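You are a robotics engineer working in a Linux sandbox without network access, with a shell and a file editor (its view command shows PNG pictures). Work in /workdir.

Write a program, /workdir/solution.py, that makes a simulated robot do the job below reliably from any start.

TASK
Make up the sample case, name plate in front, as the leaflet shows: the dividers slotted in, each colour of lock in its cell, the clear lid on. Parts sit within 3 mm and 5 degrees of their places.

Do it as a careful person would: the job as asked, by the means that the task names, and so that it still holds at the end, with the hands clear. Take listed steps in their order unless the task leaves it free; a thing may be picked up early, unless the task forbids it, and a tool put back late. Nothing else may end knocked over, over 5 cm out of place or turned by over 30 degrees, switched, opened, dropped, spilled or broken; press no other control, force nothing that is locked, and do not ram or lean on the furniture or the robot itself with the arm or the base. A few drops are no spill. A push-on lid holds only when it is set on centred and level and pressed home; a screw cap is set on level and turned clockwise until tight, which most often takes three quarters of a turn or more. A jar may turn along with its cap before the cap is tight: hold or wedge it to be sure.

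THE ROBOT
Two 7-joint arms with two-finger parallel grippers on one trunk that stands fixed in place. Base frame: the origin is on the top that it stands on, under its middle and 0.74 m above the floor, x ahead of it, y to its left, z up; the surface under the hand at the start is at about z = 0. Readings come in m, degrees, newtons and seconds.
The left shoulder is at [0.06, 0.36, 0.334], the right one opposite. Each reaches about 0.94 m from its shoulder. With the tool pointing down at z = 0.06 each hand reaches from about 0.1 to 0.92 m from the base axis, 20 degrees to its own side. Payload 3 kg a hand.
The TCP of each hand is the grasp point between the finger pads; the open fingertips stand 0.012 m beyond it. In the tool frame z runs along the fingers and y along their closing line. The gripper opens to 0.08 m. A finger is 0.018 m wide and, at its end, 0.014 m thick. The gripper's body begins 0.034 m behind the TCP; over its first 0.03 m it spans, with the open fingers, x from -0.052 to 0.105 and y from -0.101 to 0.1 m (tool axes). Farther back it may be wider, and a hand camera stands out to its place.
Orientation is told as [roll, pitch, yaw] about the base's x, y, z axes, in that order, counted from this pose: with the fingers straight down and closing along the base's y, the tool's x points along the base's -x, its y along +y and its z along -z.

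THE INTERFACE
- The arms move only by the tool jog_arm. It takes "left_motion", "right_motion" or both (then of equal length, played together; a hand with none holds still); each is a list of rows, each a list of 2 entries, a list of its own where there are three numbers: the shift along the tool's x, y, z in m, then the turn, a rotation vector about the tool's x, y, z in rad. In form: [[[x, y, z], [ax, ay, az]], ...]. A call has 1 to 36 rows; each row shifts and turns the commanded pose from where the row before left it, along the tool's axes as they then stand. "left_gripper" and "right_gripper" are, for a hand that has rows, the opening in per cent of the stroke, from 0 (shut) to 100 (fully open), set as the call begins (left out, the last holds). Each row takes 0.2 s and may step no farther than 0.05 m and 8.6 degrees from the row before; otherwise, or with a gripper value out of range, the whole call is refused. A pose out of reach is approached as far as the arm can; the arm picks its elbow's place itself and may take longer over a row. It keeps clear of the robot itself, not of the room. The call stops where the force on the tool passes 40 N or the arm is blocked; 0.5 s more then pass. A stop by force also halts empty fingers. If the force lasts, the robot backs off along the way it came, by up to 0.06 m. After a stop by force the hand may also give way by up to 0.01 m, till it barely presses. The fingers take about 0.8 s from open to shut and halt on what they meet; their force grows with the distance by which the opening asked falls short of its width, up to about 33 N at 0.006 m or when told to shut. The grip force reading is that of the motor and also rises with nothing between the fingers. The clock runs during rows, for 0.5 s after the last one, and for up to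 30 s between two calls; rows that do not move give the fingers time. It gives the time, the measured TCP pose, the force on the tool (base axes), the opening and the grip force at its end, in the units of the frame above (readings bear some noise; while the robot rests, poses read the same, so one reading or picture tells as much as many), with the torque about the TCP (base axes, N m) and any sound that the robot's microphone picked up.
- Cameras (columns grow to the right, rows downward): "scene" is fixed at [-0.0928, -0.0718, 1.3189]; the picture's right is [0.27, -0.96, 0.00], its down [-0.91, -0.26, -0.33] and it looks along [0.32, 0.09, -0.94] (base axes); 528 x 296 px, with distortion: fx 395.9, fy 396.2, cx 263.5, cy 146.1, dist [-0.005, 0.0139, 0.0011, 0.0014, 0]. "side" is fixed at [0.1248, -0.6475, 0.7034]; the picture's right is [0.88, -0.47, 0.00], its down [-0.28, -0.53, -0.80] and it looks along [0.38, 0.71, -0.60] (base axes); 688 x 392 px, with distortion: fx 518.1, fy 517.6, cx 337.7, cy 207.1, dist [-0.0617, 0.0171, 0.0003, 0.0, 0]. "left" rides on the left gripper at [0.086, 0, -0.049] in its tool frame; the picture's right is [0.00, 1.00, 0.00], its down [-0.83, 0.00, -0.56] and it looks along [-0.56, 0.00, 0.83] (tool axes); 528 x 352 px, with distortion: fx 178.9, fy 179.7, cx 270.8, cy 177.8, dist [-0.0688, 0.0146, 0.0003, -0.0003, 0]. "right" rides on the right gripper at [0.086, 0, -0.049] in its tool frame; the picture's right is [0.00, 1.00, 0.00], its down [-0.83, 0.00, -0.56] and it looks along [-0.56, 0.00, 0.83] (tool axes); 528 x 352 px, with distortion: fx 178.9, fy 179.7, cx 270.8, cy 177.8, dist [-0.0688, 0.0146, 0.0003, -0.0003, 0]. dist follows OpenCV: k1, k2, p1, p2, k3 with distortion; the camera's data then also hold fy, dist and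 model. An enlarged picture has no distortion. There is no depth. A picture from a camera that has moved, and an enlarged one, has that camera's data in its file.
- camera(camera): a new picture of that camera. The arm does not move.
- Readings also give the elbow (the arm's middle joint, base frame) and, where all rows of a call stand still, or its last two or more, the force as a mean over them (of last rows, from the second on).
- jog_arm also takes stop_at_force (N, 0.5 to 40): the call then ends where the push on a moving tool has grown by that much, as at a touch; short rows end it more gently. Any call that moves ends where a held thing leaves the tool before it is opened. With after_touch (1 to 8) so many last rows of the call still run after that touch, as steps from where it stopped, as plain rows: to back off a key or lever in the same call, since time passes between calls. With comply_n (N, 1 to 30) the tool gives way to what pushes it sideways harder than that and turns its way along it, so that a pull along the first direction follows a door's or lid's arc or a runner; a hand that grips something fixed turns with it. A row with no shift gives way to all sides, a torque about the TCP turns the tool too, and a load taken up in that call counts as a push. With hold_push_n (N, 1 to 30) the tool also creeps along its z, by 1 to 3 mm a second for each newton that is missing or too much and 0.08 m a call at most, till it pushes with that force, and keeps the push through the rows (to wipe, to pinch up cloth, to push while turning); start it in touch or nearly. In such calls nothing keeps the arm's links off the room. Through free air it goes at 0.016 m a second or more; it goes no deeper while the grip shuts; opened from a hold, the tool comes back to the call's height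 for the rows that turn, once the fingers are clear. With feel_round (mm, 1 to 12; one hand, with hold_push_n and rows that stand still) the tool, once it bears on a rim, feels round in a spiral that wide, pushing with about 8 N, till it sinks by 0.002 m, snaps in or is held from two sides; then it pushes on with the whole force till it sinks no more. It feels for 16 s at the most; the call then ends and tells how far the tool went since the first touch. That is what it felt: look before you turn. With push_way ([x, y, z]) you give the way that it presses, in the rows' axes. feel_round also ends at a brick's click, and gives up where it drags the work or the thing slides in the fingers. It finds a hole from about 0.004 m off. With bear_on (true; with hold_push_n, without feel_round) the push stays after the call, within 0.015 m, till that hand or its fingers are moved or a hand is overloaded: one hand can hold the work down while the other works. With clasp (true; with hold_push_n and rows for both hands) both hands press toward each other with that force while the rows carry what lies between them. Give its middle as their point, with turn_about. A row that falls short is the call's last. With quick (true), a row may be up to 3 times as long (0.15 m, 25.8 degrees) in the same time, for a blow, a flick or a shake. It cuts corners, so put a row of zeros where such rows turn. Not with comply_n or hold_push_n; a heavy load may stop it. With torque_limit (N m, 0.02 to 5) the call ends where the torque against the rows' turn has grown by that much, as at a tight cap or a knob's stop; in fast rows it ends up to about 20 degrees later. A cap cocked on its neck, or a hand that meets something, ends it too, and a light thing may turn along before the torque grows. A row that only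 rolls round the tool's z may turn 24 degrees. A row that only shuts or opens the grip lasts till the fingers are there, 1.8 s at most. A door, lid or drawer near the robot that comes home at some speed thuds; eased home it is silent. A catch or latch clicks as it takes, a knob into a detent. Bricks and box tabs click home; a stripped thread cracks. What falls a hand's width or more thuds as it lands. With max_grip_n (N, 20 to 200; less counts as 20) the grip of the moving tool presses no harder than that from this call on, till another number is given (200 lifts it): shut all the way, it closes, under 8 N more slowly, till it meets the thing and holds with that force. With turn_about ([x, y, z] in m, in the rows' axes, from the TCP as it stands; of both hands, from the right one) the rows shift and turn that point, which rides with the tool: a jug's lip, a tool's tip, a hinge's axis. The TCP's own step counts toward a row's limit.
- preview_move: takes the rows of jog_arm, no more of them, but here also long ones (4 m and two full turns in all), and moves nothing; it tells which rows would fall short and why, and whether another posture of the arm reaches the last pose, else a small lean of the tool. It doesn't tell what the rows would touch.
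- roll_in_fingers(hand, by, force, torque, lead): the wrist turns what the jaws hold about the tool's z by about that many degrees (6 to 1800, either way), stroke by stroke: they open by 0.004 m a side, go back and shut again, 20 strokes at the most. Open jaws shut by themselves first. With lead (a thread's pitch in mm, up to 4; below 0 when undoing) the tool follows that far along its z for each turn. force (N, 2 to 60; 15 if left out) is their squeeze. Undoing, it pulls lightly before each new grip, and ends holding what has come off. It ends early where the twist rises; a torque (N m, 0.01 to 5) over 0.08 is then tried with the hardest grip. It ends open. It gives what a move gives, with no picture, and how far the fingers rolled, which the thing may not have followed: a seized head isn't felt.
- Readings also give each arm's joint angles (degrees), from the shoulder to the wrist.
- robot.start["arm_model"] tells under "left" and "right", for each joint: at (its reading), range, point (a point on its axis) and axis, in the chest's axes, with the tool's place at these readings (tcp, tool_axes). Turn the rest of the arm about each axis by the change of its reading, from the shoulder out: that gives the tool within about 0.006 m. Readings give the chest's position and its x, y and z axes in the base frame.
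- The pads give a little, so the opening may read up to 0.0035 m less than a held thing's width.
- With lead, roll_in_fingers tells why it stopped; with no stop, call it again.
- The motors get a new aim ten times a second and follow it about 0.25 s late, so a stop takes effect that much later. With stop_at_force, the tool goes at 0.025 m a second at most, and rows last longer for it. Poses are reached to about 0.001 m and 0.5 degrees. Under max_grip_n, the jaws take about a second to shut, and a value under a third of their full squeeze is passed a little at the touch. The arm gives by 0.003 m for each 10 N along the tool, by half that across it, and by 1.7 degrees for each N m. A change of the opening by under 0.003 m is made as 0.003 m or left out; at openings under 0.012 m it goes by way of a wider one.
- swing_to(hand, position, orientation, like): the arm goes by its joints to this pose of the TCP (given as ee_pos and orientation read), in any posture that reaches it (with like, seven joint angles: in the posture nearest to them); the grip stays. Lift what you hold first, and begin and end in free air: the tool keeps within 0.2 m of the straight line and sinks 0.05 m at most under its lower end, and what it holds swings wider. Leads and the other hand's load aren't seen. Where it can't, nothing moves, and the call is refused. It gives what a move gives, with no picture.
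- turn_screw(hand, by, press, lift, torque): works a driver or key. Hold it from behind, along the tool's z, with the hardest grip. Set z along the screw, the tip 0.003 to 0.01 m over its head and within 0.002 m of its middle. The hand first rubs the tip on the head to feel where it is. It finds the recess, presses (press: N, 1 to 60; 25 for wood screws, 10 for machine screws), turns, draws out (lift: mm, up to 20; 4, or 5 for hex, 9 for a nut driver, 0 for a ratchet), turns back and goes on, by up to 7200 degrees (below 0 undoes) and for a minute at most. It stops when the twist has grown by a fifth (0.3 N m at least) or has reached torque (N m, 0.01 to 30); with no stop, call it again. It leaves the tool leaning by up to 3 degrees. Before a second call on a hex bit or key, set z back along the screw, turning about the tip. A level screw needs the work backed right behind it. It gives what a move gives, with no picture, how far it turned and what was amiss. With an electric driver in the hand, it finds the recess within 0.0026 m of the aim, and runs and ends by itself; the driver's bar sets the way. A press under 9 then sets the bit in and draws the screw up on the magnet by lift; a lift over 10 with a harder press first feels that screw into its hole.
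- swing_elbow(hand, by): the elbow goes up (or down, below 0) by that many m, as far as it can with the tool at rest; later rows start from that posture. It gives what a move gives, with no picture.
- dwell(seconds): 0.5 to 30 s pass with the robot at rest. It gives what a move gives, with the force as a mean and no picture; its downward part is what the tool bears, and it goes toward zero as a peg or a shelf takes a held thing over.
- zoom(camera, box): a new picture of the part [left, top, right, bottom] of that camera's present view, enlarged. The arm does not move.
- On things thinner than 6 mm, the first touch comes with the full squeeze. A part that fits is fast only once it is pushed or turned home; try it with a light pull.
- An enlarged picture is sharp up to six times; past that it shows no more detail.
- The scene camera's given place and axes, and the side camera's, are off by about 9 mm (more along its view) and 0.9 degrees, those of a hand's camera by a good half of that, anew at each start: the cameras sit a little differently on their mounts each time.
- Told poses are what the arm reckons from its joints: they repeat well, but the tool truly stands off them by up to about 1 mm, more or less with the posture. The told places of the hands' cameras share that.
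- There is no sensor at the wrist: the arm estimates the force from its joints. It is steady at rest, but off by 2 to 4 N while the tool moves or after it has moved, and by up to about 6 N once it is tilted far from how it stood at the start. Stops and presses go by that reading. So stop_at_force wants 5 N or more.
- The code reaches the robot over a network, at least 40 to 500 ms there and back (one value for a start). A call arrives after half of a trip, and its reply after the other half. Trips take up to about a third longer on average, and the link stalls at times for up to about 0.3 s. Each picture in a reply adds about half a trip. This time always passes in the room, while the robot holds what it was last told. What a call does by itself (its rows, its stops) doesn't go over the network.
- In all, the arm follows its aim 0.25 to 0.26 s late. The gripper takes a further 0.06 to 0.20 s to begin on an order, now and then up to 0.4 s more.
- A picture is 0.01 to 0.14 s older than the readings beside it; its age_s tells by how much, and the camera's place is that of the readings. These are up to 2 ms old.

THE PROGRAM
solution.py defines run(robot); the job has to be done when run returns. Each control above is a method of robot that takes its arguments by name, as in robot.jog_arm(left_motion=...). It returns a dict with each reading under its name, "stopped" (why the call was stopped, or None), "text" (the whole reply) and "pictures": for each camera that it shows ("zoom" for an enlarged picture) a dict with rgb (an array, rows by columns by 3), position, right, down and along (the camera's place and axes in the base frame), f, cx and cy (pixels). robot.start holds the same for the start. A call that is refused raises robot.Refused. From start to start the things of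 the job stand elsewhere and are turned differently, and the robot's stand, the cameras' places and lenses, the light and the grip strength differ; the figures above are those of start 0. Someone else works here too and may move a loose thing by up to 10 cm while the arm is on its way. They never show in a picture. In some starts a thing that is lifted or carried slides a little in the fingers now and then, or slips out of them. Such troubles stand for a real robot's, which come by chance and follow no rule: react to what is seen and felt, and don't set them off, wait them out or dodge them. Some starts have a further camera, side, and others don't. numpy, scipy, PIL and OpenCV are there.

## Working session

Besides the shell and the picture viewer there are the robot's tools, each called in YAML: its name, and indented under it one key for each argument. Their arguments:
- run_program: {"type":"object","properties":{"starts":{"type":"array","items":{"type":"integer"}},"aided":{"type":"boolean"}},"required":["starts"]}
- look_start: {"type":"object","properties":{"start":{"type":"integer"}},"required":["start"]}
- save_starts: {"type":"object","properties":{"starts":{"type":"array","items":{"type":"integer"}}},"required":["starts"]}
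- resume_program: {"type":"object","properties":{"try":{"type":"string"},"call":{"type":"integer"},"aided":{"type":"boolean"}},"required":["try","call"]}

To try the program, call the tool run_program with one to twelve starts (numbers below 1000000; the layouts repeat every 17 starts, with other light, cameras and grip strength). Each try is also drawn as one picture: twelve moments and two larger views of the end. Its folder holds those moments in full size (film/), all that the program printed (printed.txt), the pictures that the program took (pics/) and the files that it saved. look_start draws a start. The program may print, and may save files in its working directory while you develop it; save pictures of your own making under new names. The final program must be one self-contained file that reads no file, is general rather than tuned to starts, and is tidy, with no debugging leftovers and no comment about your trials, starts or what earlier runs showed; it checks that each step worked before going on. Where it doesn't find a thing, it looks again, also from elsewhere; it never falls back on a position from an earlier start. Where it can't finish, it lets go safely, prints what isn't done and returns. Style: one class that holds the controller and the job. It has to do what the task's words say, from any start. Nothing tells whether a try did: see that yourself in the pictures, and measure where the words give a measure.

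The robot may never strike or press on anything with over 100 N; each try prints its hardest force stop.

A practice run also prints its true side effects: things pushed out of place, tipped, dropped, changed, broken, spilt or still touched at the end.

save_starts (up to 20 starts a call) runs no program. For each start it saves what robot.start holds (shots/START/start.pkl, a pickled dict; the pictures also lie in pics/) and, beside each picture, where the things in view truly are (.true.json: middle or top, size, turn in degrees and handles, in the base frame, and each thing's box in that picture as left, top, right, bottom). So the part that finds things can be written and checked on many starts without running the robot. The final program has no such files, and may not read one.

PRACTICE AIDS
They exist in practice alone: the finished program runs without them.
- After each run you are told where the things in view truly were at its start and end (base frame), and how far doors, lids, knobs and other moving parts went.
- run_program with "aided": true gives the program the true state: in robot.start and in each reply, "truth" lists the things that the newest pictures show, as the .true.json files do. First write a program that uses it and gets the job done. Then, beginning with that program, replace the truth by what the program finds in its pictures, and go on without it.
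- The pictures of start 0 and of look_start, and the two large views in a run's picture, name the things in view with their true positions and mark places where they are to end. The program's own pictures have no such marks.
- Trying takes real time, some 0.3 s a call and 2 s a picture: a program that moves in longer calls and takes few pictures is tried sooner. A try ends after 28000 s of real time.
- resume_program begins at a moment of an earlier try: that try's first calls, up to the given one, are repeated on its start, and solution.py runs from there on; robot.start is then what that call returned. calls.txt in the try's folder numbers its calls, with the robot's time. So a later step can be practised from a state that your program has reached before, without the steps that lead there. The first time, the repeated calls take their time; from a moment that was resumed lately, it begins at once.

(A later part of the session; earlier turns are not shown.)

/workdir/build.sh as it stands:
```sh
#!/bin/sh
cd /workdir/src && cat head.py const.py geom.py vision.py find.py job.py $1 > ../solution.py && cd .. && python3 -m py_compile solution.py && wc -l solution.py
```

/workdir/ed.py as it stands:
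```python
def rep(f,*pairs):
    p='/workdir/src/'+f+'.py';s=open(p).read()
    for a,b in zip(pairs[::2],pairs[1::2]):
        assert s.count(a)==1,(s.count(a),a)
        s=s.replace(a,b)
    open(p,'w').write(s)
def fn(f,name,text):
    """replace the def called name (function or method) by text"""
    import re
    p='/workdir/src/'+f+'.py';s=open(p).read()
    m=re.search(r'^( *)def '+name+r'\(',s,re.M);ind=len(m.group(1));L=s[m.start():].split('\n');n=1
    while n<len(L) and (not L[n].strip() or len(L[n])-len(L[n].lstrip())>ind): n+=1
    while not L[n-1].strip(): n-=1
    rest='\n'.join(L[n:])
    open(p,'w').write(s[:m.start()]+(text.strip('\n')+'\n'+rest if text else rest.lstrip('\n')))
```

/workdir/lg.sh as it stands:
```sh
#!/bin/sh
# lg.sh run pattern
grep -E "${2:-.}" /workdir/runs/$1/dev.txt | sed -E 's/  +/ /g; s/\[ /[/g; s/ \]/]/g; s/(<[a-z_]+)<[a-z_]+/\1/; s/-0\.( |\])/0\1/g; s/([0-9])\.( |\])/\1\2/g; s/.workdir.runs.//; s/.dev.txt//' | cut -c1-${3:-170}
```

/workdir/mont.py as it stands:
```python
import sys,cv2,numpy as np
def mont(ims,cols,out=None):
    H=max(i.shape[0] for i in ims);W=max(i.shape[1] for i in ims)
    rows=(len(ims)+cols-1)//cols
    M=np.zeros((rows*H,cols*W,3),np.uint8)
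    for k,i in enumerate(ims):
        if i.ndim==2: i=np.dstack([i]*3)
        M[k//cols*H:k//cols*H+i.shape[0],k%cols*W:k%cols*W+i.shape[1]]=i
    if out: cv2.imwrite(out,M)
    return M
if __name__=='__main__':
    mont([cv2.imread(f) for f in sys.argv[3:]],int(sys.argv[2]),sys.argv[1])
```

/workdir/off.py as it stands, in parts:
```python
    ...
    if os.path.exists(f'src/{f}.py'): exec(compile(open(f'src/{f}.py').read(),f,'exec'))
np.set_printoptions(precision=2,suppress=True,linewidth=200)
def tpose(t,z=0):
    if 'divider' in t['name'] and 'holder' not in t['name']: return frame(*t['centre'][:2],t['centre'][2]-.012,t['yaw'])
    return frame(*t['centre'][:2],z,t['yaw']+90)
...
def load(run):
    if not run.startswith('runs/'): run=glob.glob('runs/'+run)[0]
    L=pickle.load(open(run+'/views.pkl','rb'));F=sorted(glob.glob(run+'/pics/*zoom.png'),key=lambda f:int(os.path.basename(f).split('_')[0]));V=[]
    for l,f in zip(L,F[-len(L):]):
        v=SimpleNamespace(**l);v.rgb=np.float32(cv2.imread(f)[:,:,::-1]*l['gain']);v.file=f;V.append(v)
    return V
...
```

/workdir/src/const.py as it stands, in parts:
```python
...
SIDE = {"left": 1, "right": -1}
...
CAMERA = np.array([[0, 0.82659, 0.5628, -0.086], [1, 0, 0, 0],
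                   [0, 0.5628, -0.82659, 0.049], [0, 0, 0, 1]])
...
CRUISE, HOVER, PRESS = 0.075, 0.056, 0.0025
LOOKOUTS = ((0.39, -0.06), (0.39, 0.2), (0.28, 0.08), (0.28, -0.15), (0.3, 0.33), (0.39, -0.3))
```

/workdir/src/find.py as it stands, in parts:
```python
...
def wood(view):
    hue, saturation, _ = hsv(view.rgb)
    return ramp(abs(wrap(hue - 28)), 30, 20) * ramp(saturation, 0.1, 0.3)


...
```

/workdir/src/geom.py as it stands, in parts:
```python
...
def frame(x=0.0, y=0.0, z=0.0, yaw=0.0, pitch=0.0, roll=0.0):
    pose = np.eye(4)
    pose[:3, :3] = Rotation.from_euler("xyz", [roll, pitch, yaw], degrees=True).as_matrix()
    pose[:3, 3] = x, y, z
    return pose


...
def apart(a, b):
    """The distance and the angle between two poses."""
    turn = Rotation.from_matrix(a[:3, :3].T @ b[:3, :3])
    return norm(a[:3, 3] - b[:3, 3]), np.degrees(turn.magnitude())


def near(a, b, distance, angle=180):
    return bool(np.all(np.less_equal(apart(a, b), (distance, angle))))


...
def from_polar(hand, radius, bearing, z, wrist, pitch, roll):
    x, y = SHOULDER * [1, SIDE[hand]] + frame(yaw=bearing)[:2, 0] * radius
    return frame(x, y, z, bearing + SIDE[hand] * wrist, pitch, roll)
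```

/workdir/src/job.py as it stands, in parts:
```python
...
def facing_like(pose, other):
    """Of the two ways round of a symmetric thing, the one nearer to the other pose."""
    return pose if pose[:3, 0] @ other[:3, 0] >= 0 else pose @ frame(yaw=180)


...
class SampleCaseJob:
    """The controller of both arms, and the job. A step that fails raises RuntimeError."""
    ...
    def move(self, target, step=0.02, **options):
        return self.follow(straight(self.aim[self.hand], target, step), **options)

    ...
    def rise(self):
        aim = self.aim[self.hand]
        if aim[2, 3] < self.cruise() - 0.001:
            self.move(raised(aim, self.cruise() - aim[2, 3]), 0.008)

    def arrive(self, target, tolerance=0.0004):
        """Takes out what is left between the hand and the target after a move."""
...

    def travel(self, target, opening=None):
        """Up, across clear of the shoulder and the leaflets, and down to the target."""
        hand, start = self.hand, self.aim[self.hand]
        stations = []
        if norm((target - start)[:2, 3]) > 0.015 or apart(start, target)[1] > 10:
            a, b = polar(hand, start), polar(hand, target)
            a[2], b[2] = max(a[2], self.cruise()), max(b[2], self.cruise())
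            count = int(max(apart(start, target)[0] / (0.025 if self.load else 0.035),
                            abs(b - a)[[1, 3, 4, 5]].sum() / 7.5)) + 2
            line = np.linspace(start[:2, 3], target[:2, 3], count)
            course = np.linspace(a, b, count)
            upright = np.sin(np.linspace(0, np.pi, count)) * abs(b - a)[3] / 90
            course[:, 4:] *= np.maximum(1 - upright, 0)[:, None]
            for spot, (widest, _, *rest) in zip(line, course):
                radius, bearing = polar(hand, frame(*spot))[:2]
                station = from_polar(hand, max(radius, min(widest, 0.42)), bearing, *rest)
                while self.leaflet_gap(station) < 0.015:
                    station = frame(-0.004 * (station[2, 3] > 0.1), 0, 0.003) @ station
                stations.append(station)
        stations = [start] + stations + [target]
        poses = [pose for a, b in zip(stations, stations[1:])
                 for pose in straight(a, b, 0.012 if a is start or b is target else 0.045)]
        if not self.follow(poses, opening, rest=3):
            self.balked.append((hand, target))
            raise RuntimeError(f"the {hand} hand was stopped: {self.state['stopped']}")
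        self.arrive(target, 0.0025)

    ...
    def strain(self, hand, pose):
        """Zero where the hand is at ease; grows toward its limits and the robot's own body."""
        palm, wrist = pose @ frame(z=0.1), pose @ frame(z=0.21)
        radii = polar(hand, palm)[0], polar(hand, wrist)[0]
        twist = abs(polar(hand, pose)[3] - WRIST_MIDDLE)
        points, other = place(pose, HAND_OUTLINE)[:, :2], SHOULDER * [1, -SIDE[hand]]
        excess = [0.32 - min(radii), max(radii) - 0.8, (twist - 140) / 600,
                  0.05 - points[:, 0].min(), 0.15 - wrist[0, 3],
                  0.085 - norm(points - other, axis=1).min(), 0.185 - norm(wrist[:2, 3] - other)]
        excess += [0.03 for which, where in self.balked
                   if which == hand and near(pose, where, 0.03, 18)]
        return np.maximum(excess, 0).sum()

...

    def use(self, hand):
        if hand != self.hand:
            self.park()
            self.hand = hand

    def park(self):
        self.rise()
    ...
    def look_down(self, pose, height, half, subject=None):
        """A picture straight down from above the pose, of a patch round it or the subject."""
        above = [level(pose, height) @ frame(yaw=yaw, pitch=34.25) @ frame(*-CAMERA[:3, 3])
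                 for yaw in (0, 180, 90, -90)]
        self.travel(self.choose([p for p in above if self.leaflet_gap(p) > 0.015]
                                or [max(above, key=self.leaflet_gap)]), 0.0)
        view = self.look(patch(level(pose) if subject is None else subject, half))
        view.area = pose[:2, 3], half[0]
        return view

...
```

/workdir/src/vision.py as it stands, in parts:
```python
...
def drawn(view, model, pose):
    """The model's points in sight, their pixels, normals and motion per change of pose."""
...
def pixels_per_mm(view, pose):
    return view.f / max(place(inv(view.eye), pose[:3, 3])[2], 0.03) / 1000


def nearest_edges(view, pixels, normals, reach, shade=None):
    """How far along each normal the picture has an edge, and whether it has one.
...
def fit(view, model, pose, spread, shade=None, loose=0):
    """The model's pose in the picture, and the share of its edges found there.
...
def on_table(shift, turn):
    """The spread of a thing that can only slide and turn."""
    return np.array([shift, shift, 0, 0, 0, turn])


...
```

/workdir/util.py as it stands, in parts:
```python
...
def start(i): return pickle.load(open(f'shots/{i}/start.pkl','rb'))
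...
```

resume_program:
  try: "025_start61"
  call: 387

```text
start 61: the program ran to its end; ended at 858 s after 43 calls; force stops 0; side effects: none; picture: runs/026_start61/film.png
truly, at the start (base frame, m): sample case middle [0.236, -0.065, 0.019], turned -103.0 degrees; long divider middle [0.375, 0.194, 0.017], turned -107.0 degrees; short divider middle [0.283, 0.223, 0.017], turned -107.0 degrees; short divider middle [0.314, 0.213, 0.017], turned -107.0 degrees; short divider middle [0.345, 0.204, 0.017], turned -107.0 degrees; red sample lock middle [0.442, -0.021, 0.009], turned -81.0 degrees; orange sample lock middle [0.386, -0.07, 0.009], turned -92.0 degrees; yellow sample lock middle [0.488, -0.177, 0.009], turned -85.0 degrees; green sample lock middle [0.301, 0.102, 0.009], turned -103.0 degrees; blue sample lock middle [0.381, -0.191, 0.009], turned -101.0 degrees; purple sample lock middle [0.451, -0.119, 0.009], turned -96.0 degrees; white sample lock middle [0.371, 0.012, 0.009], turned -82.0 degrees; black sample lock middle [0.446, 0.089, 0.009], turned -85.0 degrees; clear case lid middle [0.122, 0.178, 0.012], turned -114.0 degrees; lock leaflet middle [0.589, -0.42, 0.133], turned -90.0 degrees; sample leaflet middle [0.591, 0.069, 0.133], turned -89.0 degrees
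truly, at the end (base frame, m): sample case middle [0.236, -0.065, 0.019], turned -103.0 degrees; long divider middle [0.237, -0.066, 0.018], turned -103.0 degrees; short divider middle [0.247, -0.022, 0.018], turned 167.0 degrees; short divider middle [0.237, -0.065, 0.018], turned 167.0 degrees; short divider middle [0.227, -0.11, 0.018], turned -13.0 degrees; red sample lock middle [0.282, -0.007, 0.015], turned -103.0 degrees; orange sample lock middle [0.27, -0.051, 0.015], turned -104.0 degrees; yellow sample lock middle [0.26, -0.094, 0.015], turned -103.0 degrees; green sample lock middle [0.251, -0.138, 0.015], turned -103.0 degrees; blue sample lock middle [0.221, 0.007, 0.015], turned -103.0 degrees; purple sample lock middle [0.212, -0.036, 0.015], turned -103.0 degrees; white sample lock middle [0.201, -0.081, 0.015], turned -103.0 degrees; black sample lock middle [0.192, -0.124, 0.015], turned -102.0 degrees; clear case lid middle [0.122, 0.178, 0.012], turned -114.0 degrees; divider holder middle [0.328, 0.209, 0.007], turned -107.0 degrees; orange cloth middle [0.219, 0.545, 0.018], its own corners [[0.124, 0.579, 0.001], [0.183, 0.453, 0.002], [0.34, 0.472, 0.001], [0.268, 0.634, 0.001]], 35% lying open
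ght 33 -30 0.034 every row is in reach
right 33 0 0.0 every row is in reach
right 33 30 0.003 right hand would fall short: row 2, 3 (row 2: the arm would meet the robot's body; short by 0.02 m and 2.0 degrees; no clear posture reaches the last pose from here; it does with the tool turned by [5.0, 27.0, -11.0] degrees about
right 33 60 0.047 right hand would fall short: row 2, 3 (row 2: the arm would meet the other arm; short by 0.023 m and 3.0 degrees; no clear posture reaches the last pose from here; it does with the tool turned by [13.0, 22.0, -16.0] degrees about 
right 33 90 0.204 right hand would fall short: row 2, 3 (row 2: the arm would meet the other arm; short by 0.033 m and 5.0 degrees; no clear posture reaches the last pose from here; it does with the tool turned by [11.0, 9.0, -6.0] degrees about th
right 33 150 0.318 right hand would fall short: row 2, 3 (row 2: the arm would meet the other arm; short by 0.055 m and 13.0 degrees; no clear posture reaches the last pose from here; it does with the tool turned by [15.0, 26.0, 0.0] degrees about t
left 0.3 848.3 [-11.0, -23.2, -13.1, 141.0, -5.5, 61.7, 4.7] [0.0071, 0.369, 0.6563] [0.4405, 0.5373, 0.3397] None clock: 848.3
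left_ee_pos: [0.4405, 0.5373, 0.3397]
left_orientation: [-0.2, 0.0, 25.1]
left_contact_force: [1.7, 0.6, -2
left -0.08 850.5 [43.7, -47.5, -58.2, 138.2, -40.1, 75.6, 33.1] [-0.0379, 0.5511, 0.5799] [0.4406, 0.5374, 0.3395] None clock: 850.5
left_ee_pos: [0.4406, 0.5374, 0.3395]
left_orientation: [-0.2, -0.1, 25.1]
left_contact_force: [1.6, 0.4, -
left 0.3 852.5 [-4.0, -23.9, -19.6, 140.9, -8.6, 62.1, 7.1] [0.0009, 0.384, 0.6539] [0.4407, 0.5377, 0.3399] None clock: 852.5
left_ee_pos: [0.4407, 0.5377, 0.3399]
left_orientation: [-0.2, 0.0, 25.1]
left_contact_force: [2.3, 0.4, -3
right 0.3 853.6 [71.8, 12.5, -0.5, 130.0, 50.0, 47.3, 56.4] [0.1069, -0.2189, 0.6249] [0.161, 0.1605, 0.1711] None clock: 853.6
left_ee_pos: [0.4407, 0.5377, 0.3401]
left_orientation: [-0.2, -0.1, 25.1]
left_contact_force: [2.3, 0.4, -
right -0.08 856.2 [141.7, 45.8, -79.0, 126.9, 82.5, 81.8, 43.0] [-0.076, -0.1491, 0.5431] [0.1608, 0.1605, 0.1718] None clock: 856.2
left_ee_pos: [0.4406, 0.5378, 0.34]
left_orientation: [-0.2, 0.0, 25.1]
left_contact_force: [2.3, 0.2, -3.2
right 0.3 858.1 [114.0, 17.5, -44.4, 128.7, 60.8, 55.9, 50.5] [0.051, -0.1988, 0.6179] [0.1611, 0.1606, 0.1716] None clock: 858.1
left_ee_pos: [0.4407, 0.5377, 0.3401]
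left_orientation: [-0.2, -0.1, 25.1]
left_contact_force: [2.2, 0.1, -
```

```bash
cd /workdir && head -c 1500 runs/026_start61/printed.txt; echo; grep -E "^(left|right) (0|20|33) " runs/026_start61/printed.txt | sed -E 's/ (left|right) hand would fall short: / /; s/the arm would meet//; s/no clear posture reaches the last pose from here.*/NO/' | cut -c1-170
```

```text
[0.161, 0.1605, 0.1711] [71.8, 12.5, -0.5, 130.0, 50.0, 47.3, 56.4] [0.4404, 0.5369, 0.3397] [30.6, -36.0, -49.5, 139.6, -28.5, 68.1, 23.6]
{'stopped': None, 'text': 'left hand would fall short: row 1, 2, 3 (row 1: the arm would meet the other arm; short by 0.154 m and 22.0 degrees; no clear posture reaches the last pose from here)', 'left hand would fall short': 'row 1, 2, 3 (row 1: the arm would meet the other arm; short by 0.154 m and 22.0 degrees; no clear posture reaches the last pose from here)', 'pictures': {}}
left 0 -90 0.18 left hand would fall short: row 1, 2, 3 (row 1: the arm would meet the other arm; short by 0.154 m and 22.0 degrees; no clear posture reaches the last pose from here)
left 0 -60 0.173 left hand would fall short: row 1, 2, 3 (row 1: the arm would meet the other arm; short by 0.13 m and 14.0 degrees; no clear posture reaches the last pose from here)
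left 0 -30 0.19 left hand would fall short: row 1, 2, 3 (row 1: the arm would meet the other arm; short by 0.099 m and 8.0 degrees; no clear posture reaches the last pose from here; it does with the tool turned by [4.0, -14.0, 0.0] degrees about 
left 0 0 0.189 left hand would fall short: row 1, 2, 3 (row 1: the arm would meet the other arm; short by 0.099 m and 6.0 degrees; no clear posture reaches the last pose from here; it does with the tool turned by [21.0, -21.0, 0.0] degrees about
left 0 30 0.2 left hand would fall short: row 1, 2, 3 (row 1: the arm would meet the other arm; short by 0.099 m and 
left 0 -90 0.18 row 1, 2, 3 (row 1:  the other arm; short by 0.154 m and 22.0 degrees; NO
left 0 -60 0.173 row 1, 2, 3 (row 1:  the other arm; short by 0.13 m and 14.0 degrees; NO
left 0 -30 0.19 row 1, 2, 3 (row 1:  the other arm; short by 0.099 m and 8.0 degrees; NO
left 0 0 0.189 row 1, 2, 3 (row 1:  the other arm; short by 0.099 m and 6.0 degrees; NO
left 0 30 0.2 row 1, 2, 3 (row 1:  the other arm; short by 0.099 m and 2.0 degrees; NO
left 20 -90 0.147 row 1, 2, 3 (row 1:  the other arm; short by 0.154 m and 22.0 degrees; NO
left 20 -60 0.105 row 1, 2, 3 (row 1:  the other arm; short by 0.13 m and 14.0 degrees; NO
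left 20 -30 0.119 row 1, 2, 3 (row 1:  the other arm; short by 0.099 m and 8.0 degrees; NO
left 20 0 0.129 row 1, 2, 3 (row 1:  the other arm; short by 0.099 m and 6.0 degrees; NO
left 20 30 0.16 row 1, 2, 3 (row 1:  the other arm; short by 0.099 m and 2.0 degrees; NO
left 33 -90 0.128 row 1, 2, 3 (row 1:  the other arm; short by 0.154 m and 22.0 degrees; NO
left 33 -60 0.081 row 1, 2, 3 (row 1:  the other arm; short by 0.13 m and 14.0 degrees; NO
left 33 -30 0.087 row 1, 2, 3 (row 1:  the other arm; short by 0.099 m and 8.0 degrees; NO
left 33 0 0.104 row 1, 2, 3 (row 1:  the other arm; short by 0.099 m and 6.0 degrees; NO
left 33 30 0.144 row 1, 2, 3 (row 1:  the other arm; short by 0.099 m and 2.0 degrees; NO
right 0 -60 0.099 row 2, 3 (row 2:  the robot's body; short by 0.02 m and 2.0 degrees; NO
right 0 -30 0.093 every row is in reach
right 0 0 0.061 row 2, 3 (row 2:  the robot's body; short by 0.012 m and 0.0 degrees; NO
right 0 30 0.062 row 2, 3 (row 2:  the robot's body; short by 0.014 m and 1.0 degrees; NO
right 0 60 0.045 every row is in reach
right 0 90 0.052 every row is in reach
right 0 150 0.028 every row is in reach
right 20 -60 0.064 every row is in reach
right 20 -30 0.049 every row is in reach
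right 20 0 0.015 row 3 (row 3:  the robot's body; short by 0.049 m and 0.0 degrees; NO
right 20 30 0.018 row 2, 3 (row 2:  the robot's body; short by 0.018 m and 1.0 degrees; NO
right 20 60 0.041 row 2, 3 (row 2:  the robot's body; short by 0.008 m and 1.0 degrees; NO
right 20 90 0.161 row 2, 3 (row 2:  the other arm; short by 0.003 m and 0.0 degrees; NO
right 20 150 0.22 row 2, 3 (row 2:  the other arm; short by 0.023 m and 5.0 degrees; NO
right 33 -60 0.06 every row is in reach
right 33 -30 0.034 every row is in reach
right 33 0 0.0 every row is in reach
right 33 30 0.003 row 2, 3 (row 2:  the robot's body; short by 0.02 m and 2.0 degrees; NO
right 33 60 0.047 row 2, 3 (row 2:  the other arm; short by 0.023 m and 3.0 degrees; NO
right 33 90 0.204 row 2, 3 (row 2:  the other arm; short by 0.033 m and 5.0 degrees; NO
right 33 150 0.318 row 2, 3 (row 2:  the other arm; short by 0.055 m and 13.0 degrees; NO
```

```bash
cd /workdir && python3 - <<'E'
from ed import *
fn('job','use','''    def use(self, hand):
        if hand != self.hand:
            self.park()
            self.hand = hand
            self.swing(*READY)
''')
fn('job','park','''    def swing(self, radius, bearing, z):
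        """Goes by the joints to a place in free air, with the elbow up and a little outward."""
        hand, side = self.hand, SIDE[self.hand]
        pose = from_polar(hand, radius, side * bearing, z, 0, 0, 0)
        self.state.update(self.robot.swing_to(
            hand=hand, position=pose[:3, 3].tolist(), orientation=[0, 0, side * bearing],
            like=[side * (bearing + 25), 10, side * -25, 130, 0, 40, 0]))
        self.aim[hand] = self.pose() if self.state["stopped"] else pose

    def unwind(self):
        """Takes out the lean that the elbow gathers as the hand goes to and fro."""
        radius, bearing, z = READY
        self.rise()
        self.travel(from_polar(self.hand, radius, SIDE[self.hand] * bearing, z, 0, 0, 0), slack=1.0)
        self.swing(*READY)

    def park(self):
        if self.hand in self.white:
            self.unwind()
        self.swing(*PARKED)
''')
fn('job','arrive','''    def arrive(self, target, tolerance=0.0004, slack=0.004):
        """Takes out what is left between the hand and the target after a move."""
        for _ in range(3):
            if near(self.pose(), target, tolerance, 750 * tolerance):
                return
            self.aim[self.hand] = self.pose()
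            self.move(target, 0.01, rest=2)
        if not near(self.pose(), target, 0.004, 2.5):
            self.aim[self.hand] = self.pose()
        if not near(self.pose(), target, slack, 625 * slack):
            self.balked.append((self.hand, target))
            raise RuntimeError(f"the {self.hand} hand does not get there")
''')
rep('job','def travel(self, target, opening=None):','def travel(self, target, opening=None, slack=0.004):','self.arrive(target, 0.0025)','self.arrive(target, 0.0025, slack)',
'or [max(above, key=self.leaflet_gap)]), 0.0)','or [max(above, key=self.leaflet_gap)]), 0.0, slack=0.035)',
'near(pose, where, 0.03, 18)','near(pose, where, 0.05, 18)')
rep('const','LOOKOUTS =','READY, PARKED = (0.42, -50, 0.17), (0.42, 25, 0.34)\nLOOKOUTS =')
E
cat > src/exp.py <<'E'

def run(robot):
    np.set_printoptions(precision=1, suppress=True, linewidth=200)
    j = SampleCaseJob(robot); j.hand='right'
    j.state.update(robot.dwell(seconds=.5)); j.aim = {h: j.pose(h) for h in SIDE}
    def rep(t): print(t,j.state['clock'],j.pose()[:3,3]*1000,j.state[j.hand+'_joint angles'],j.state['stopped'])
    j.unwind(); rep('unwound'); j.white['right']=1; j.use('left'); rep('left'); j.use('right'); rep('right')
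    for lean,yaw in ((33,6),(20,6),(0,6),(0,150),(0,-24),(20,-24),(33,-24),(0,66)):
        try:
            j.travel(frame(.122,.178,.26,-24,34.25)@frame(*-CAMERA[:3,3]),slack=.035); rep('look')
            j.travel(frame(.122,.178,.066,yaw,lean),.04); j.travel(frame(.122,.178,.021,yaw,lean),.04); rep(f'ok {lean} {yaw}')
        except RuntimeError as e: rep(f'NO {lean} {yaw}')
        j.unwind()
E
./build.sh exp.py
```

```text
1415 solution.py
```

resume_program:
  try: "025_start61"
  call: 387

```text
start 61: the program ran to its end; ended at 1025 s after 63 calls; force stops 0; side effects: none; picture: runs/027_start61/film.png
truly, at the start (base frame, m): sample case middle [0.236, -0.065, 0.019], turned -103.0 degrees; long divider middle [0.375, 0.194, 0.017], turned -107.0 degrees; short divider middle [0.283, 0.223, 0.017], turned -107.0 degrees; short divider middle [0.314, 0.213, 0.017], turned -107.0 degrees; short divider middle [0.345, 0.204, 0.017], turned -107.0 degrees; red sample lock middle [0.442, -0.021, 0.009], turned -81.0 degrees; orange sample lock middle [0.386, -0.07, 0.009], turned -92.0 degrees; yellow sample lock middle [0.488, -0.177, 0.009], turned -85.0 degrees; green sample lock middle [0.301, 0.102, 0.009], turned -103.0 degrees; blue sample lock middle [0.381, -0.191, 0.009], turned -101.0 degrees; purple sample lock middle [0.451, -0.119, 0.009], turned -96.0 degrees; white sample lock middle [0.371, 0.012, 0.009], turned -82.0 degrees; black sample lock middle [0.446, 0.089, 0.009], turned -85.0 degrees; clear case lid middle [0.122, 0.178, 0.012], turned -114.0 degrees; lock leaflet middle [0.589, -0.42, 0.133], turned -90.0 degrees; sample leaflet middle [0.591, 0.069, 0.133], turned -89.0 degrees
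truly, at the end (base frame, m): sample case middle [0.236, -0.065, 0.019], turned -103.0 degrees; long divider middle [0.237, -0.066, 0.018], turned -103.0 degrees; short divider middle [0.247, -0.022, 0.018], turned 167.0 degrees; short divider middle [0.237, -0.065, 0.018], turned 167.0 degrees; short divider middle [0.227, -0.11, 0.018], turned -13.0 degrees; red sample lock middle [0.282, -0.007, 0.015], turned -103.0 degrees; orange sample lock middle [0.27, -0.051, 0.015], turned -104.0 degrees; yellow sample lock middle [0.26, -0.094, 0.015], turned -103.0 degrees; green sample lock middle [0.251, -0.138, 0.015], turned -103.0 degrees; blue sample lock middle [0.221, 0.007, 0.015], turned -103.0 degrees; purple sample lock middle [0.212, -0.036, 0.015], turned -103.0 degrees; white sample lock middle [0.201, -0.081, 0.015], turned -103.0 degrees; black sample lock middle [0.192, -0.124, 0.015], turned -102.0 degrees; clear case lid middle [0.122, 0.178, 0.012], turned -114.0 degrees; sample leaflet middle [0.591, 0.069, 0.133], turned -89.0 degrees; divider holder middle [0.328, 0.209, 0.007], turned -107.0 degrees
unwound 845.6 [329.7 -38.  170. ] [50.2, -4.9, -0.3, 152.3, 0.3, 32.4, -0.4] None
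left 854.2 [330.2  38.6 169.9] [29.7, -5.2, 20.8, 152.2, 3.3, 32.7, -2.4] None
right 859.9 [329.2 -37.9 169.7] [44.5, -4.8, 5.7, 152.1, 1.0, 32.8, -0.8] None
look 866.3 [161.5 160.7 171. ] [50.2, 12.9, 21.9, 131.3, 45.6, 42.8, 59.7] None
ok 33 6 873.1 [122.8 177.8  22.8] [54.6, 39.0, 21.9, 117.5, 25.6, 41.4, 46.6] None
look 889.7 [162.4 160.6 170.9] [48.0, 13.3, 23.9, 131.0, 45.0, 43.1, 59.8] None
NO 20 6 895.0 [126.3 176.5  84.4] [60.5, 26.3, 18.8, 125.0, 17.8, 36.4, 60.2] None
look 907.7 [162.1 160.6 170.6] [48.6, 13.2, 23.3, 131.2, 45.3, 42.9, 59.5] None
NO 0 6 913.0 [130.2 173.9  95.2] [67.0, 22.4, 14.1, 128.9, 1.4, 30.4, 79.3] None
look 925.5 [162.2 160.5 170.6] [50.3, 13.0, 21.6, 131.2, 46.0, 43.1, 59.2] None
ok 0 150 936.8 [121.5 178.   20.7] [52.3, 37.2, 27.5, 124.4, -38.5, 26.8, -39.8] None
look 951.4 [162.1 161.1 171.1] [47.4, 13.3, 24.6, 131.2, 45.0, 42.7, 59.8] None
ok 0 -24 956.6 [121.5 177.7  21.2] [86.7, 32.3, -2.7, 126.7, 4.0, 20.9, 104.5] None
look 972.0 [161.8 161.2 170.9] [50.2, 13.1, 21.8, 131.1, 45.9, 43.1, 59.5] None
ok 20 -24 976.7 [121.7 178.2  20.5] [62.8, 34.1, 18.8, 127.6, 31.7, 17.9, 72.0] None
look 992.5 [162.  160.6 170.6] [49.5, 13.1, 22.4, 131.1, 45.5, 43.0, 59.4] None
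ok 33 -24 997.2 [121.9 177.4  20.8] [53.4, 36.5, 25.5, 125.6, 49.5, 23.9, 51.4] None
look 1013.5 [161.7 160.1 170.7] [50.2, 13.0, 21.8, 131.2, 45.8, 43.2, 59.1] None
NO 0 66 1020.0 [136.5 171.1 108.7] [63.1, 20.7, 17.8, 129.2, -9.0, 32.5, 53.7] None
```

```bash
cd /workdir && python3 - <<'E'
import pickle,glob,numpy as np
np.set_printoptions(precision=3,suppress=True,linewidth=200)
P=np.array([[*s['left_ee_pos'],*s['right_ee_pos']] for s in (pickle.load(open(f,'rb')) for f in glob.glob('shots/*/start.pkl'))]);print(len(P),P.min(0),P.max(0))
from scipy.optimize import fsolve
def fk(j2,j4):
    a=np.radians(j2);b=a+np.radians(j4)
    e=.316*np.array([np.sin(a),np.cos(a)])+.0825*np.array([np.cos(a),-np.sin(a)])
    w=e+.384*np.array([np.sin(b),np.cos(b)])-.0825*np.array([np.cos(b),-np.sin(b)])
    return w+[.088,.334-.207]
print(fk(-.6,121))
ik=lambda r,z: fsolve(lambda q:fk(*q)-[r,z],[0,130])
for R,Pk in (((.54,-55,.13),(.42,25,.34)),((.54,-55,.13),(.38,30,.34))):
    a,b=ik(R[0],R[2]),ik(Pk[0],Pk[2]);print(a,b)
    for t in np.linspace(0,1,6):
        r,z=fk(*(a+t*(b-a)));be=np.radians(R[1]+t*(Pk[1]-R[1]));x=.06+r*np.cos(be);print(' ',round(x,3),round(z,3),'gap',round(.52+min(.53*(z+.034),.17)-x-max(.052,.1*abs(np.sin(be))+.012),3))
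E
```

```text
17 [ 0.495  0.159  0.251  0.455 -0.333  0.248] [ 0.67   0.414  0.341  0.657 -0.111  0.328]
[0.54  0.321]
[ 17.047 129.506] [-22.534 140.998]
  0.37 0.13 gap 0.143
  0.469 0.18 gap 0.09
  0.526 0.226 gap 0.08
  0.538 0.269 gap 0.091
  0.507 0.307 gap 0.131
  0.441 0.34 gap 0.195
[ 17.047 129.506] [-30.149 147.279]
  0.37 0.13 gap 0.143
  0.469 0.185 gap 0.093
  0.518 0.234 gap 0.091
  0.517 0.276 gap 0.116
  0.47 0.312 gap 0.168
  0.389 0.34 gap 0.239
```

```bash
cd /workdir && ./lg.sh 025_start53 'TROUBLE|STEP|find_case|grasp |set_case' 150 | sed -n '/white lock/,$p' | cut -c1-110 | head -50; echo; ./lg.sh 025_start52 'STEP|TROUBLE|SOUND' 80 | tr '\n' ';'; for d in runs/025*; do grep -c "slide<nudge" $d/dev.txt; grep -c "feel tip_in" $d/dev.txt; done | paste - - | tr '\n' ';'
```

```text
[86 t813] STEP lay in the white lock True
[88 t852] grasp left [0.1 -0.5 0.5 -0.1 -0.4 0] 0.0275 [15.3, 32.3, 16.1, 130.2, -25.9, 20.0, 49.6]
[90 t862] find_case [303.7 -63 -85.4] 0.48
[91 t866] find_case [303.4 -62.5 -85.6] 0.53
[91 t882] TROUBLE the case has been moved out of the way left 
[93 t891] find_case [274.2 -37.4 4.3] 0.85
[94 t912] feel grasp<set_case 0.9 [0.6 0.1 0.9 -0.2 0.1 -0.4] [-0.9, 0.3, 2.2]
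[94 t914] grasp left [0.5 0.3 -0.2 -0.3 0.1 -0.1] 0.0105 [33.3, 26.0, 29.9, 142.4, -40.4, 19.3, 13.8]
[95 t942] feel grasp<set_case 0.7 [0.1 0.4 0.7 0.1 0 0.3] [-3.5, 1.3, 3.3]
[95 t944] grasp left [0.1 0.3 1 0 0 0.4] 0.0105 [43.0, 28.6, 19.6, 132.7, -25.4, 22.0, 57.8]
[96 t974] feel grasp<set_case 0.2 [-0.5 0.3 0.2 0 -0.1 -0.3] [-0.4, -0.8, 3.8]
[96 t976] grasp left [-0.4 0.2 0.3 0.1 -0.1 0] 0.0105 [20.7, 33.7, 33.1, 129.8, -41.5, 27.1, -60.9]
[98 t1011] grasp left [-0.2 0.2 -0.1 -0.3 -0.1 -0.1] 0.0278 [27.1, 31.0, 6.2, 131.0, -9.4, 18.2, 38.1]
[100 t1021] find_case [246.4 -63.1 88.1] 0.55
[100 t1038] TROUBLE the case has been moved out of the way left 
[102 t1047] find_case [275.7 -36.4 -2] 0.87
[103 t1069] feel grasp<set_case 0.3 [-0.2 -0.2 0.3 -0.1 0.3 -0.3] [-1.4, 0.1, 2.7]
[103 t1072] grasp left [-0.4 -0.2 0.4 0.1 0.3 -0.1] 0.0095 [43.8, 22.6, 20.7, 145.1, -30.6, 16.0, 0.6]
[104 t1098] feel grasp<set_case -0.4 [-0.5 -0.5 -0.4 -0.2 -0.2 -0.2] [0.5, -0.4, 4.6]
[104 t1100] grasp left [-0.5 -0.8 -0.3 -0.1 -0.2 -0.1] 0.0095 [25.6, 20.1, 28.7, 153.1, -45.9, 13.1, -54.4]
[105 t1130] feel grasp<set_case -0.9 [0.3 0.8 -0.9 -0.1 -0.1 0.1] [-1.8, 0.2, 3.3]
[105 t1132] grasp left [0.2 0.8 -0.8 -0.3 -0.1 0.1] 0.0095 [31.6, 19.1, 16.9, 152.1, -28.8, 10.7, 43.7]
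[107 t1167] grasp left [-0.1 0.3 0.3 -0.1 0.1 -0.2] 0.0275 [19.9, 31.6, 12.2, 130.5, -18.9, 19.4, 44.6]
[113 t1213] STEP lay in the black lock True
[129 t1244] STEP check the locks True
[131 t1274] grasp right [0.1 -0.2 0.2 0.1 0 -0.1] 0.0213 [61.9, 38.2, 11.0, 116.5, -15.2, 26.6, 88.0]
[134 t1307] STEP put the lid on True

[3 t26] STEP set up the left camera True;[7 t58] STEP set up the right camera True;[9 t74] STEP look over the table True;[16 t182] STEP slot in divider 1 True;[21 t230] STEP slot in divider 2 True;[26 t277] STEP slot in divider 3 True;[31 t331] STEP slot in divider 4 True;[38 t422] STEP lay in the red lock True;[46 t482] STEP lay in the orange lock True;[56 t570] STEP lay in the yellow lock True;[62 t610] STEP lay in the green lock True;[68 t654] STEP lay in the blue lock True;[83 t834] STEP lay in the purple lock True;[103 t1022] STEP lay in the white lock True;[105 t1064] TROUBLE it slipped out of the fingers left ;[117 t1182] STEP lay in the black lock True;[139 t1263] STEP check the locks True;[144 t1322] STEP put the lid on True;6	0;17	1;7	0;7	0;1	1;2	0;10	1;2	0;3	0;6	2;8	0;8	0;
```

```bash
cd /workdir && ./lg.sh 025_start53 '^\[(89|90|91|99|100|108) .*fit' 150; python3 off.py 025_start53 89 90 91 99 100 108; cat runs/025*/dev.txt runs/015*/dev.txt | grep "fit refit_case<hover" | sed -E 's/.*\] ([01]\.[0-9]+) err.*/\1/' | sort -n | head -30 | tr '\n' ' '
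```

```text
[89 t859] fit refit_case<hover_at_case le case [-0.4 0.3 0 0 0 -0.1] 0.42 err [0.1 -0.2 0] 0.3 tilt 0
[99 t1018] fit refit_case<hover_at_case le case [-0.5 0.5 0 0 0 0] 0.40 err [-0.3 0.1 0] 0.0 tilt 0
[108 t1174] fit refit_case<hover_at_case le case [-0.5 1.4 0 0 0 -0.1] 0.52 err [0.1 1.4 0] 0.3 tilt 0
0.40 0.42 0.50 0.52 0.56 0.56 0.58 0.58 0.59 0.62 0.63 0.64 0.65 0.65 0.65 0.65 0.66 0.66 0.67 0.67 0.67 0.67 0.68 0.68 0.69 0.69 0.69 0.69 0.70 0.70 
```

View /workdir/v/a.png

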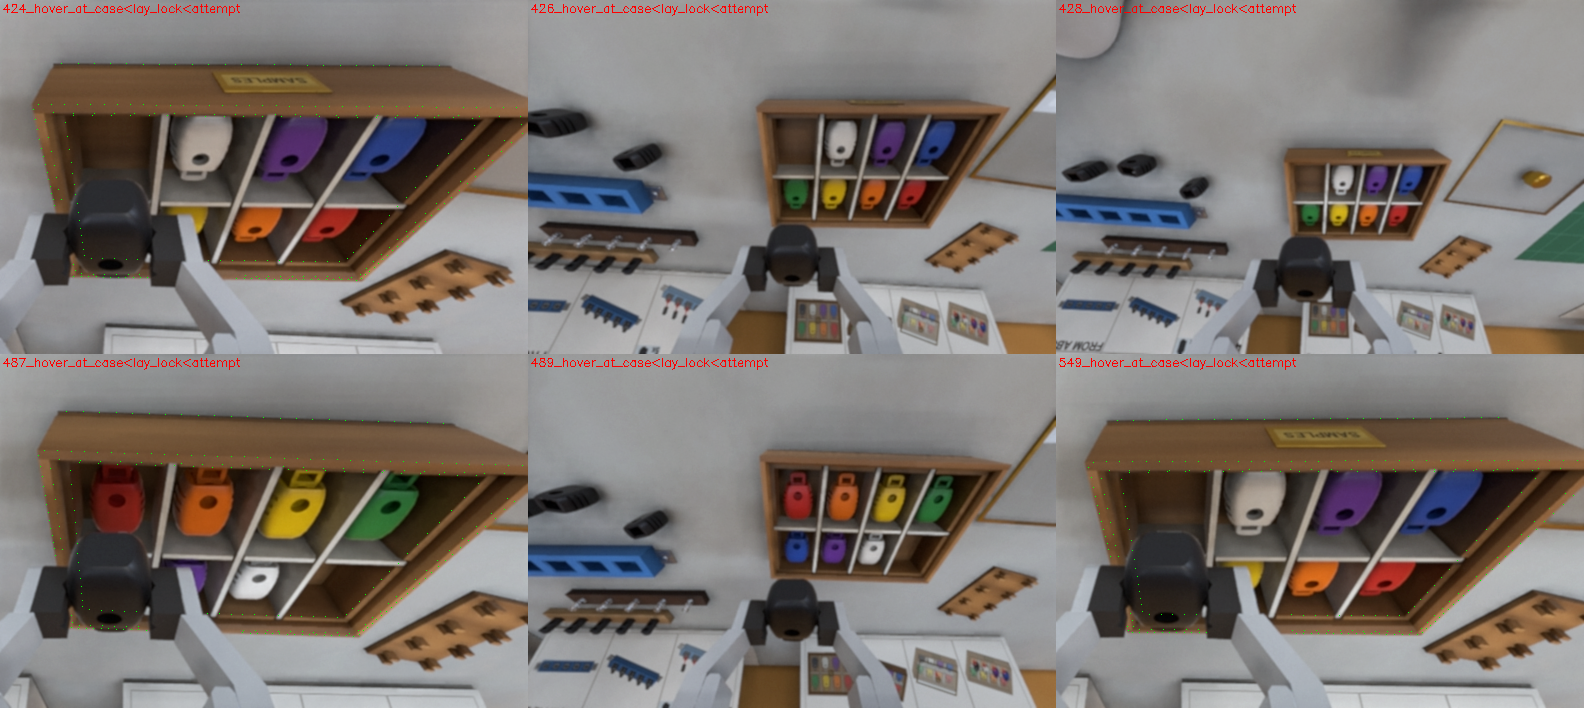

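```bash
cd /workdir && nproc && cat > t11.py <<'E'
from off import *
import sys
from multiprocessing import Pool
cv2.setNumThreads(1)
def fc(view,pose,spread):
    pose,a=fit(view,case_outline,pose,spread,wood(view))
    p,b=fit(view,case_model,pose,np.zeros(6),loose=spread);return p,a,b
def one(run):
    V=load(run);R=[];rng=np.random.default_rng(1)
    for i,v in enumerate(V):
        F=[f for f in v.fits if f[0]=='sample case']
        T=[t for t in v.truth if t['name']=='sample case']
        if not F or not T or v.tag.startswith('calibrate') or (v.tag.startswith('look_down') and i%4): continue
        T=facing_like(tpose(T[0]),F[0][1]);kind=v.tag.split('<')[0][:5]+v.tag.split('<')[1][:5]
        for k in range(3):
            g=T if k==0 else frame(*frame(yaw=rng.uniform(0,360))[:2,0]*rng.uniform(.012,.05))@T@frame(yaw=rng.normal(0,3))
            p,a,b=fc(v,g,on_table(.008,3));R.append((kind,apart(p,T)[0]<.003,k,a,b,run,i))
    return R
if __name__=='__main__':
    R=sum(Pool(4).map(one,sorted(glob.glob('runs/025*'))),[])
    for kind in sorted({r[0] for r in R}):
        g=np.array([r[3:5] for r in R if r[0]==kind and r[2]==0]);b=np.array([r[3:5] for r in R if r[0]==kind and not r[1]])
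        g=np.c_[g,g.mean(1)];b=np.c_[b,b.mean(1)]
        print(kind,len(g),'good min',g.min(0),'5%',np.quantile(g,.05,0),'med',np.median(g,0),len(b),'bad max',b.max(0),'95%',np.quantile(b,.95,0))
    print([r for r in R if r[2]==0 and not r[1]])
E
OMP_NUM_THREADS=1 python3 t11.py
```

```text
2multiprocessing.pool.RemoteTraceback: 
"""
Traceback (most recent call last):
  File "/workdir/t11.py", line 14, in one
    T=facing_like(tpose(T[0]),F[0][1]);kind=v.tag.split('<')[0][:5]+v.tag.split('<')[1][:5]
      ^^^^^^^^^^^
NameError: name 'facing_like' is not defined
"""

The above exception was the direct cause of the following exception:

Traceback (most recent call last):
  File "/workdir/t11.py", line 20, in <module>
    R=sum(Pool(4).map(one,sorted(glob.glob('runs/025*'))),[])
          ~~~~~~~~~~~^^^^^^^^^^^^^^^^^^^^^^^^^^^^^^^^^^^^
NameError: name 'facing_like' is not defined
```

```bash
cd /workdir && sed -i "s|^np.set_printoptions(precision=2|exec(open('src/job.py').read().split('class Sample')[0])\nnp.set_printoptions(precision=2|" off.py && sed -i 's/Pool(4)/Pool(2)/' t11.py && time OMP_NUM_THREADS=1 python3 t11.py
```

```text
hoverinser 48 good min [0.76 0.67 0.71] 5% [0.77 0.7  0.76] med [0.9  0.86 0.88] 93 bad max [0.92 0.77 0.84] 95% [0.51 0.65 0.56]
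hoverlay_l 98 good min [0.69 0.4  0.58] 5% [0.76 0.63 0.72] med [0.91 0.85 0.88] 189 bad max [0.63 0.67 0.63] 95% [0.52 0.56 0.53]
hoverput_l 12 good min [0.64 0.69 0.67] 5% [0.66 0.7  0.68] med [0.88 0.8  0.82] 23 bad max [0.49 0.57 0.53] 95% [0.48 0.5  0.48]
look_inspe 87 good min [0.57 0.49 0.6 ] 5% [0.61 0.6  0.69] med [0.97 0.93 0.9 ] 173 bad max [0.85 0.78 0.78] 95% [0.56 0.64 0.56]
slantinspe 48 good min [0.87 0.7  0.84] 5% [0.9  0.72 0.85] med [0.96 0.88 0.92] 95 bad max [0.57 0.77 0.65] 95% [0.54 0.67 0.58]
[]
real	1m0.524s
user	1m49.102s
sys	0m4.019s
```

```bash
cd /workdir && python3 - <<'E'
s=open('t11.py').read()
s=s.replace('''loose=spread);return p,a,b''','''loose=spread)
    def agree(model,shade):
        pts,px,n,m=drawn(view,model,p);sc=pixels_per_mm(view,p)
        o,f=nearest_edges(view,px,n,max(2.5,1.5*sc),shade);ok=f&(abs(o)<max(2,1.0*sc))
        w=np.einsum("ni,nik->nk",n,m)[:,:2]**2; w/=w.sum(1,keepdims=True)
        return (ok@w/w.sum(0)).min()
    return p,agree(case_outline,wood(view)),agree(case_model,None)''')
s=s.replace("    print([r for r in R if r[2]==0 and not r[1]])","    print(sorted([(round(float(r[3]),2),r[5][-2:],r[6]) for r in R if r[2]==0])[:10]);print(sorted([(round(float(r[3]),2),r[5][-2:],r[6],r[7]) for r in R if not r[1]])[-6:])").replace("a,b,run,i))","a,b,run,i,str(dif(T,p)[[0,1,5]])))")
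open('t11.py','w').write(s)
E
OMP_NUM_THREADS=1 python3 t11.py
```

```text
hoverinser 48 good min [0.76 0.77 0.82] 5% [0.8  0.82 0.83] med [0.95 0.92 0.92] 93 bad max [0.4  0.77 0.4 ] 95% [0.08 0.65 0.35]
hoverlay_l 98 good min [0.48 0.44 0.46] 5% [0.71 0.75 0.75] med [0.9  0.86 0.88] 189 bad max [0.35 0.65 0.41] 95% [0.23 0.57 0.37]
hoverput_l 12 good min [0.72 0.76 0.76] 5% [0.74 0.76 0.76] med [0.92 0.88 0.89] 23 bad max [0.32 0.5  0.41] 95% [0.31 0.49 0.38]
look_inspe 87 good min [0.57 0.51 0.57] 5% [0.74 0.93 0.84] med [1.   0.98 0.99] 173 bad max [0.84 0.78 0.8 ] 95% [0.23 0.55 0.33]
slantinspe 48 good min [0.88 0.8  0.9 ] 5% [0.9  0.86 0.92] med [0.98 0.94 0.94] 95 bad max [0.26 0.85 0.42] 95% [0.11 0.64 0.34]
[(0.48, '53', 89), (0.55, '54', 89), (0.56, '53', 108), (0.57, '52', 120), (0.63, '53', 99), (0.63, '67', 92), (0.69, '61', 56), (0.71, '55', 43), (0.71, '55', 49), (0.71, '62', 33)]
[(0.31, '67', 114, '[30.07 -0.05 -0.1 ]'), (0.32, '54', 115, '[ 0.54 12.71 -0.53]'), (0.35, '53', 35, '[  3.12 -29.55   1.52]'), (0.4, '55', 17, '[  1.03 -18.5    0.39]'), (0.81, '64', 48, '[  2.54 -56.97   0.38]'), (0.84, '59', 48, '[  1.78 -56.38   0.81]')]
```

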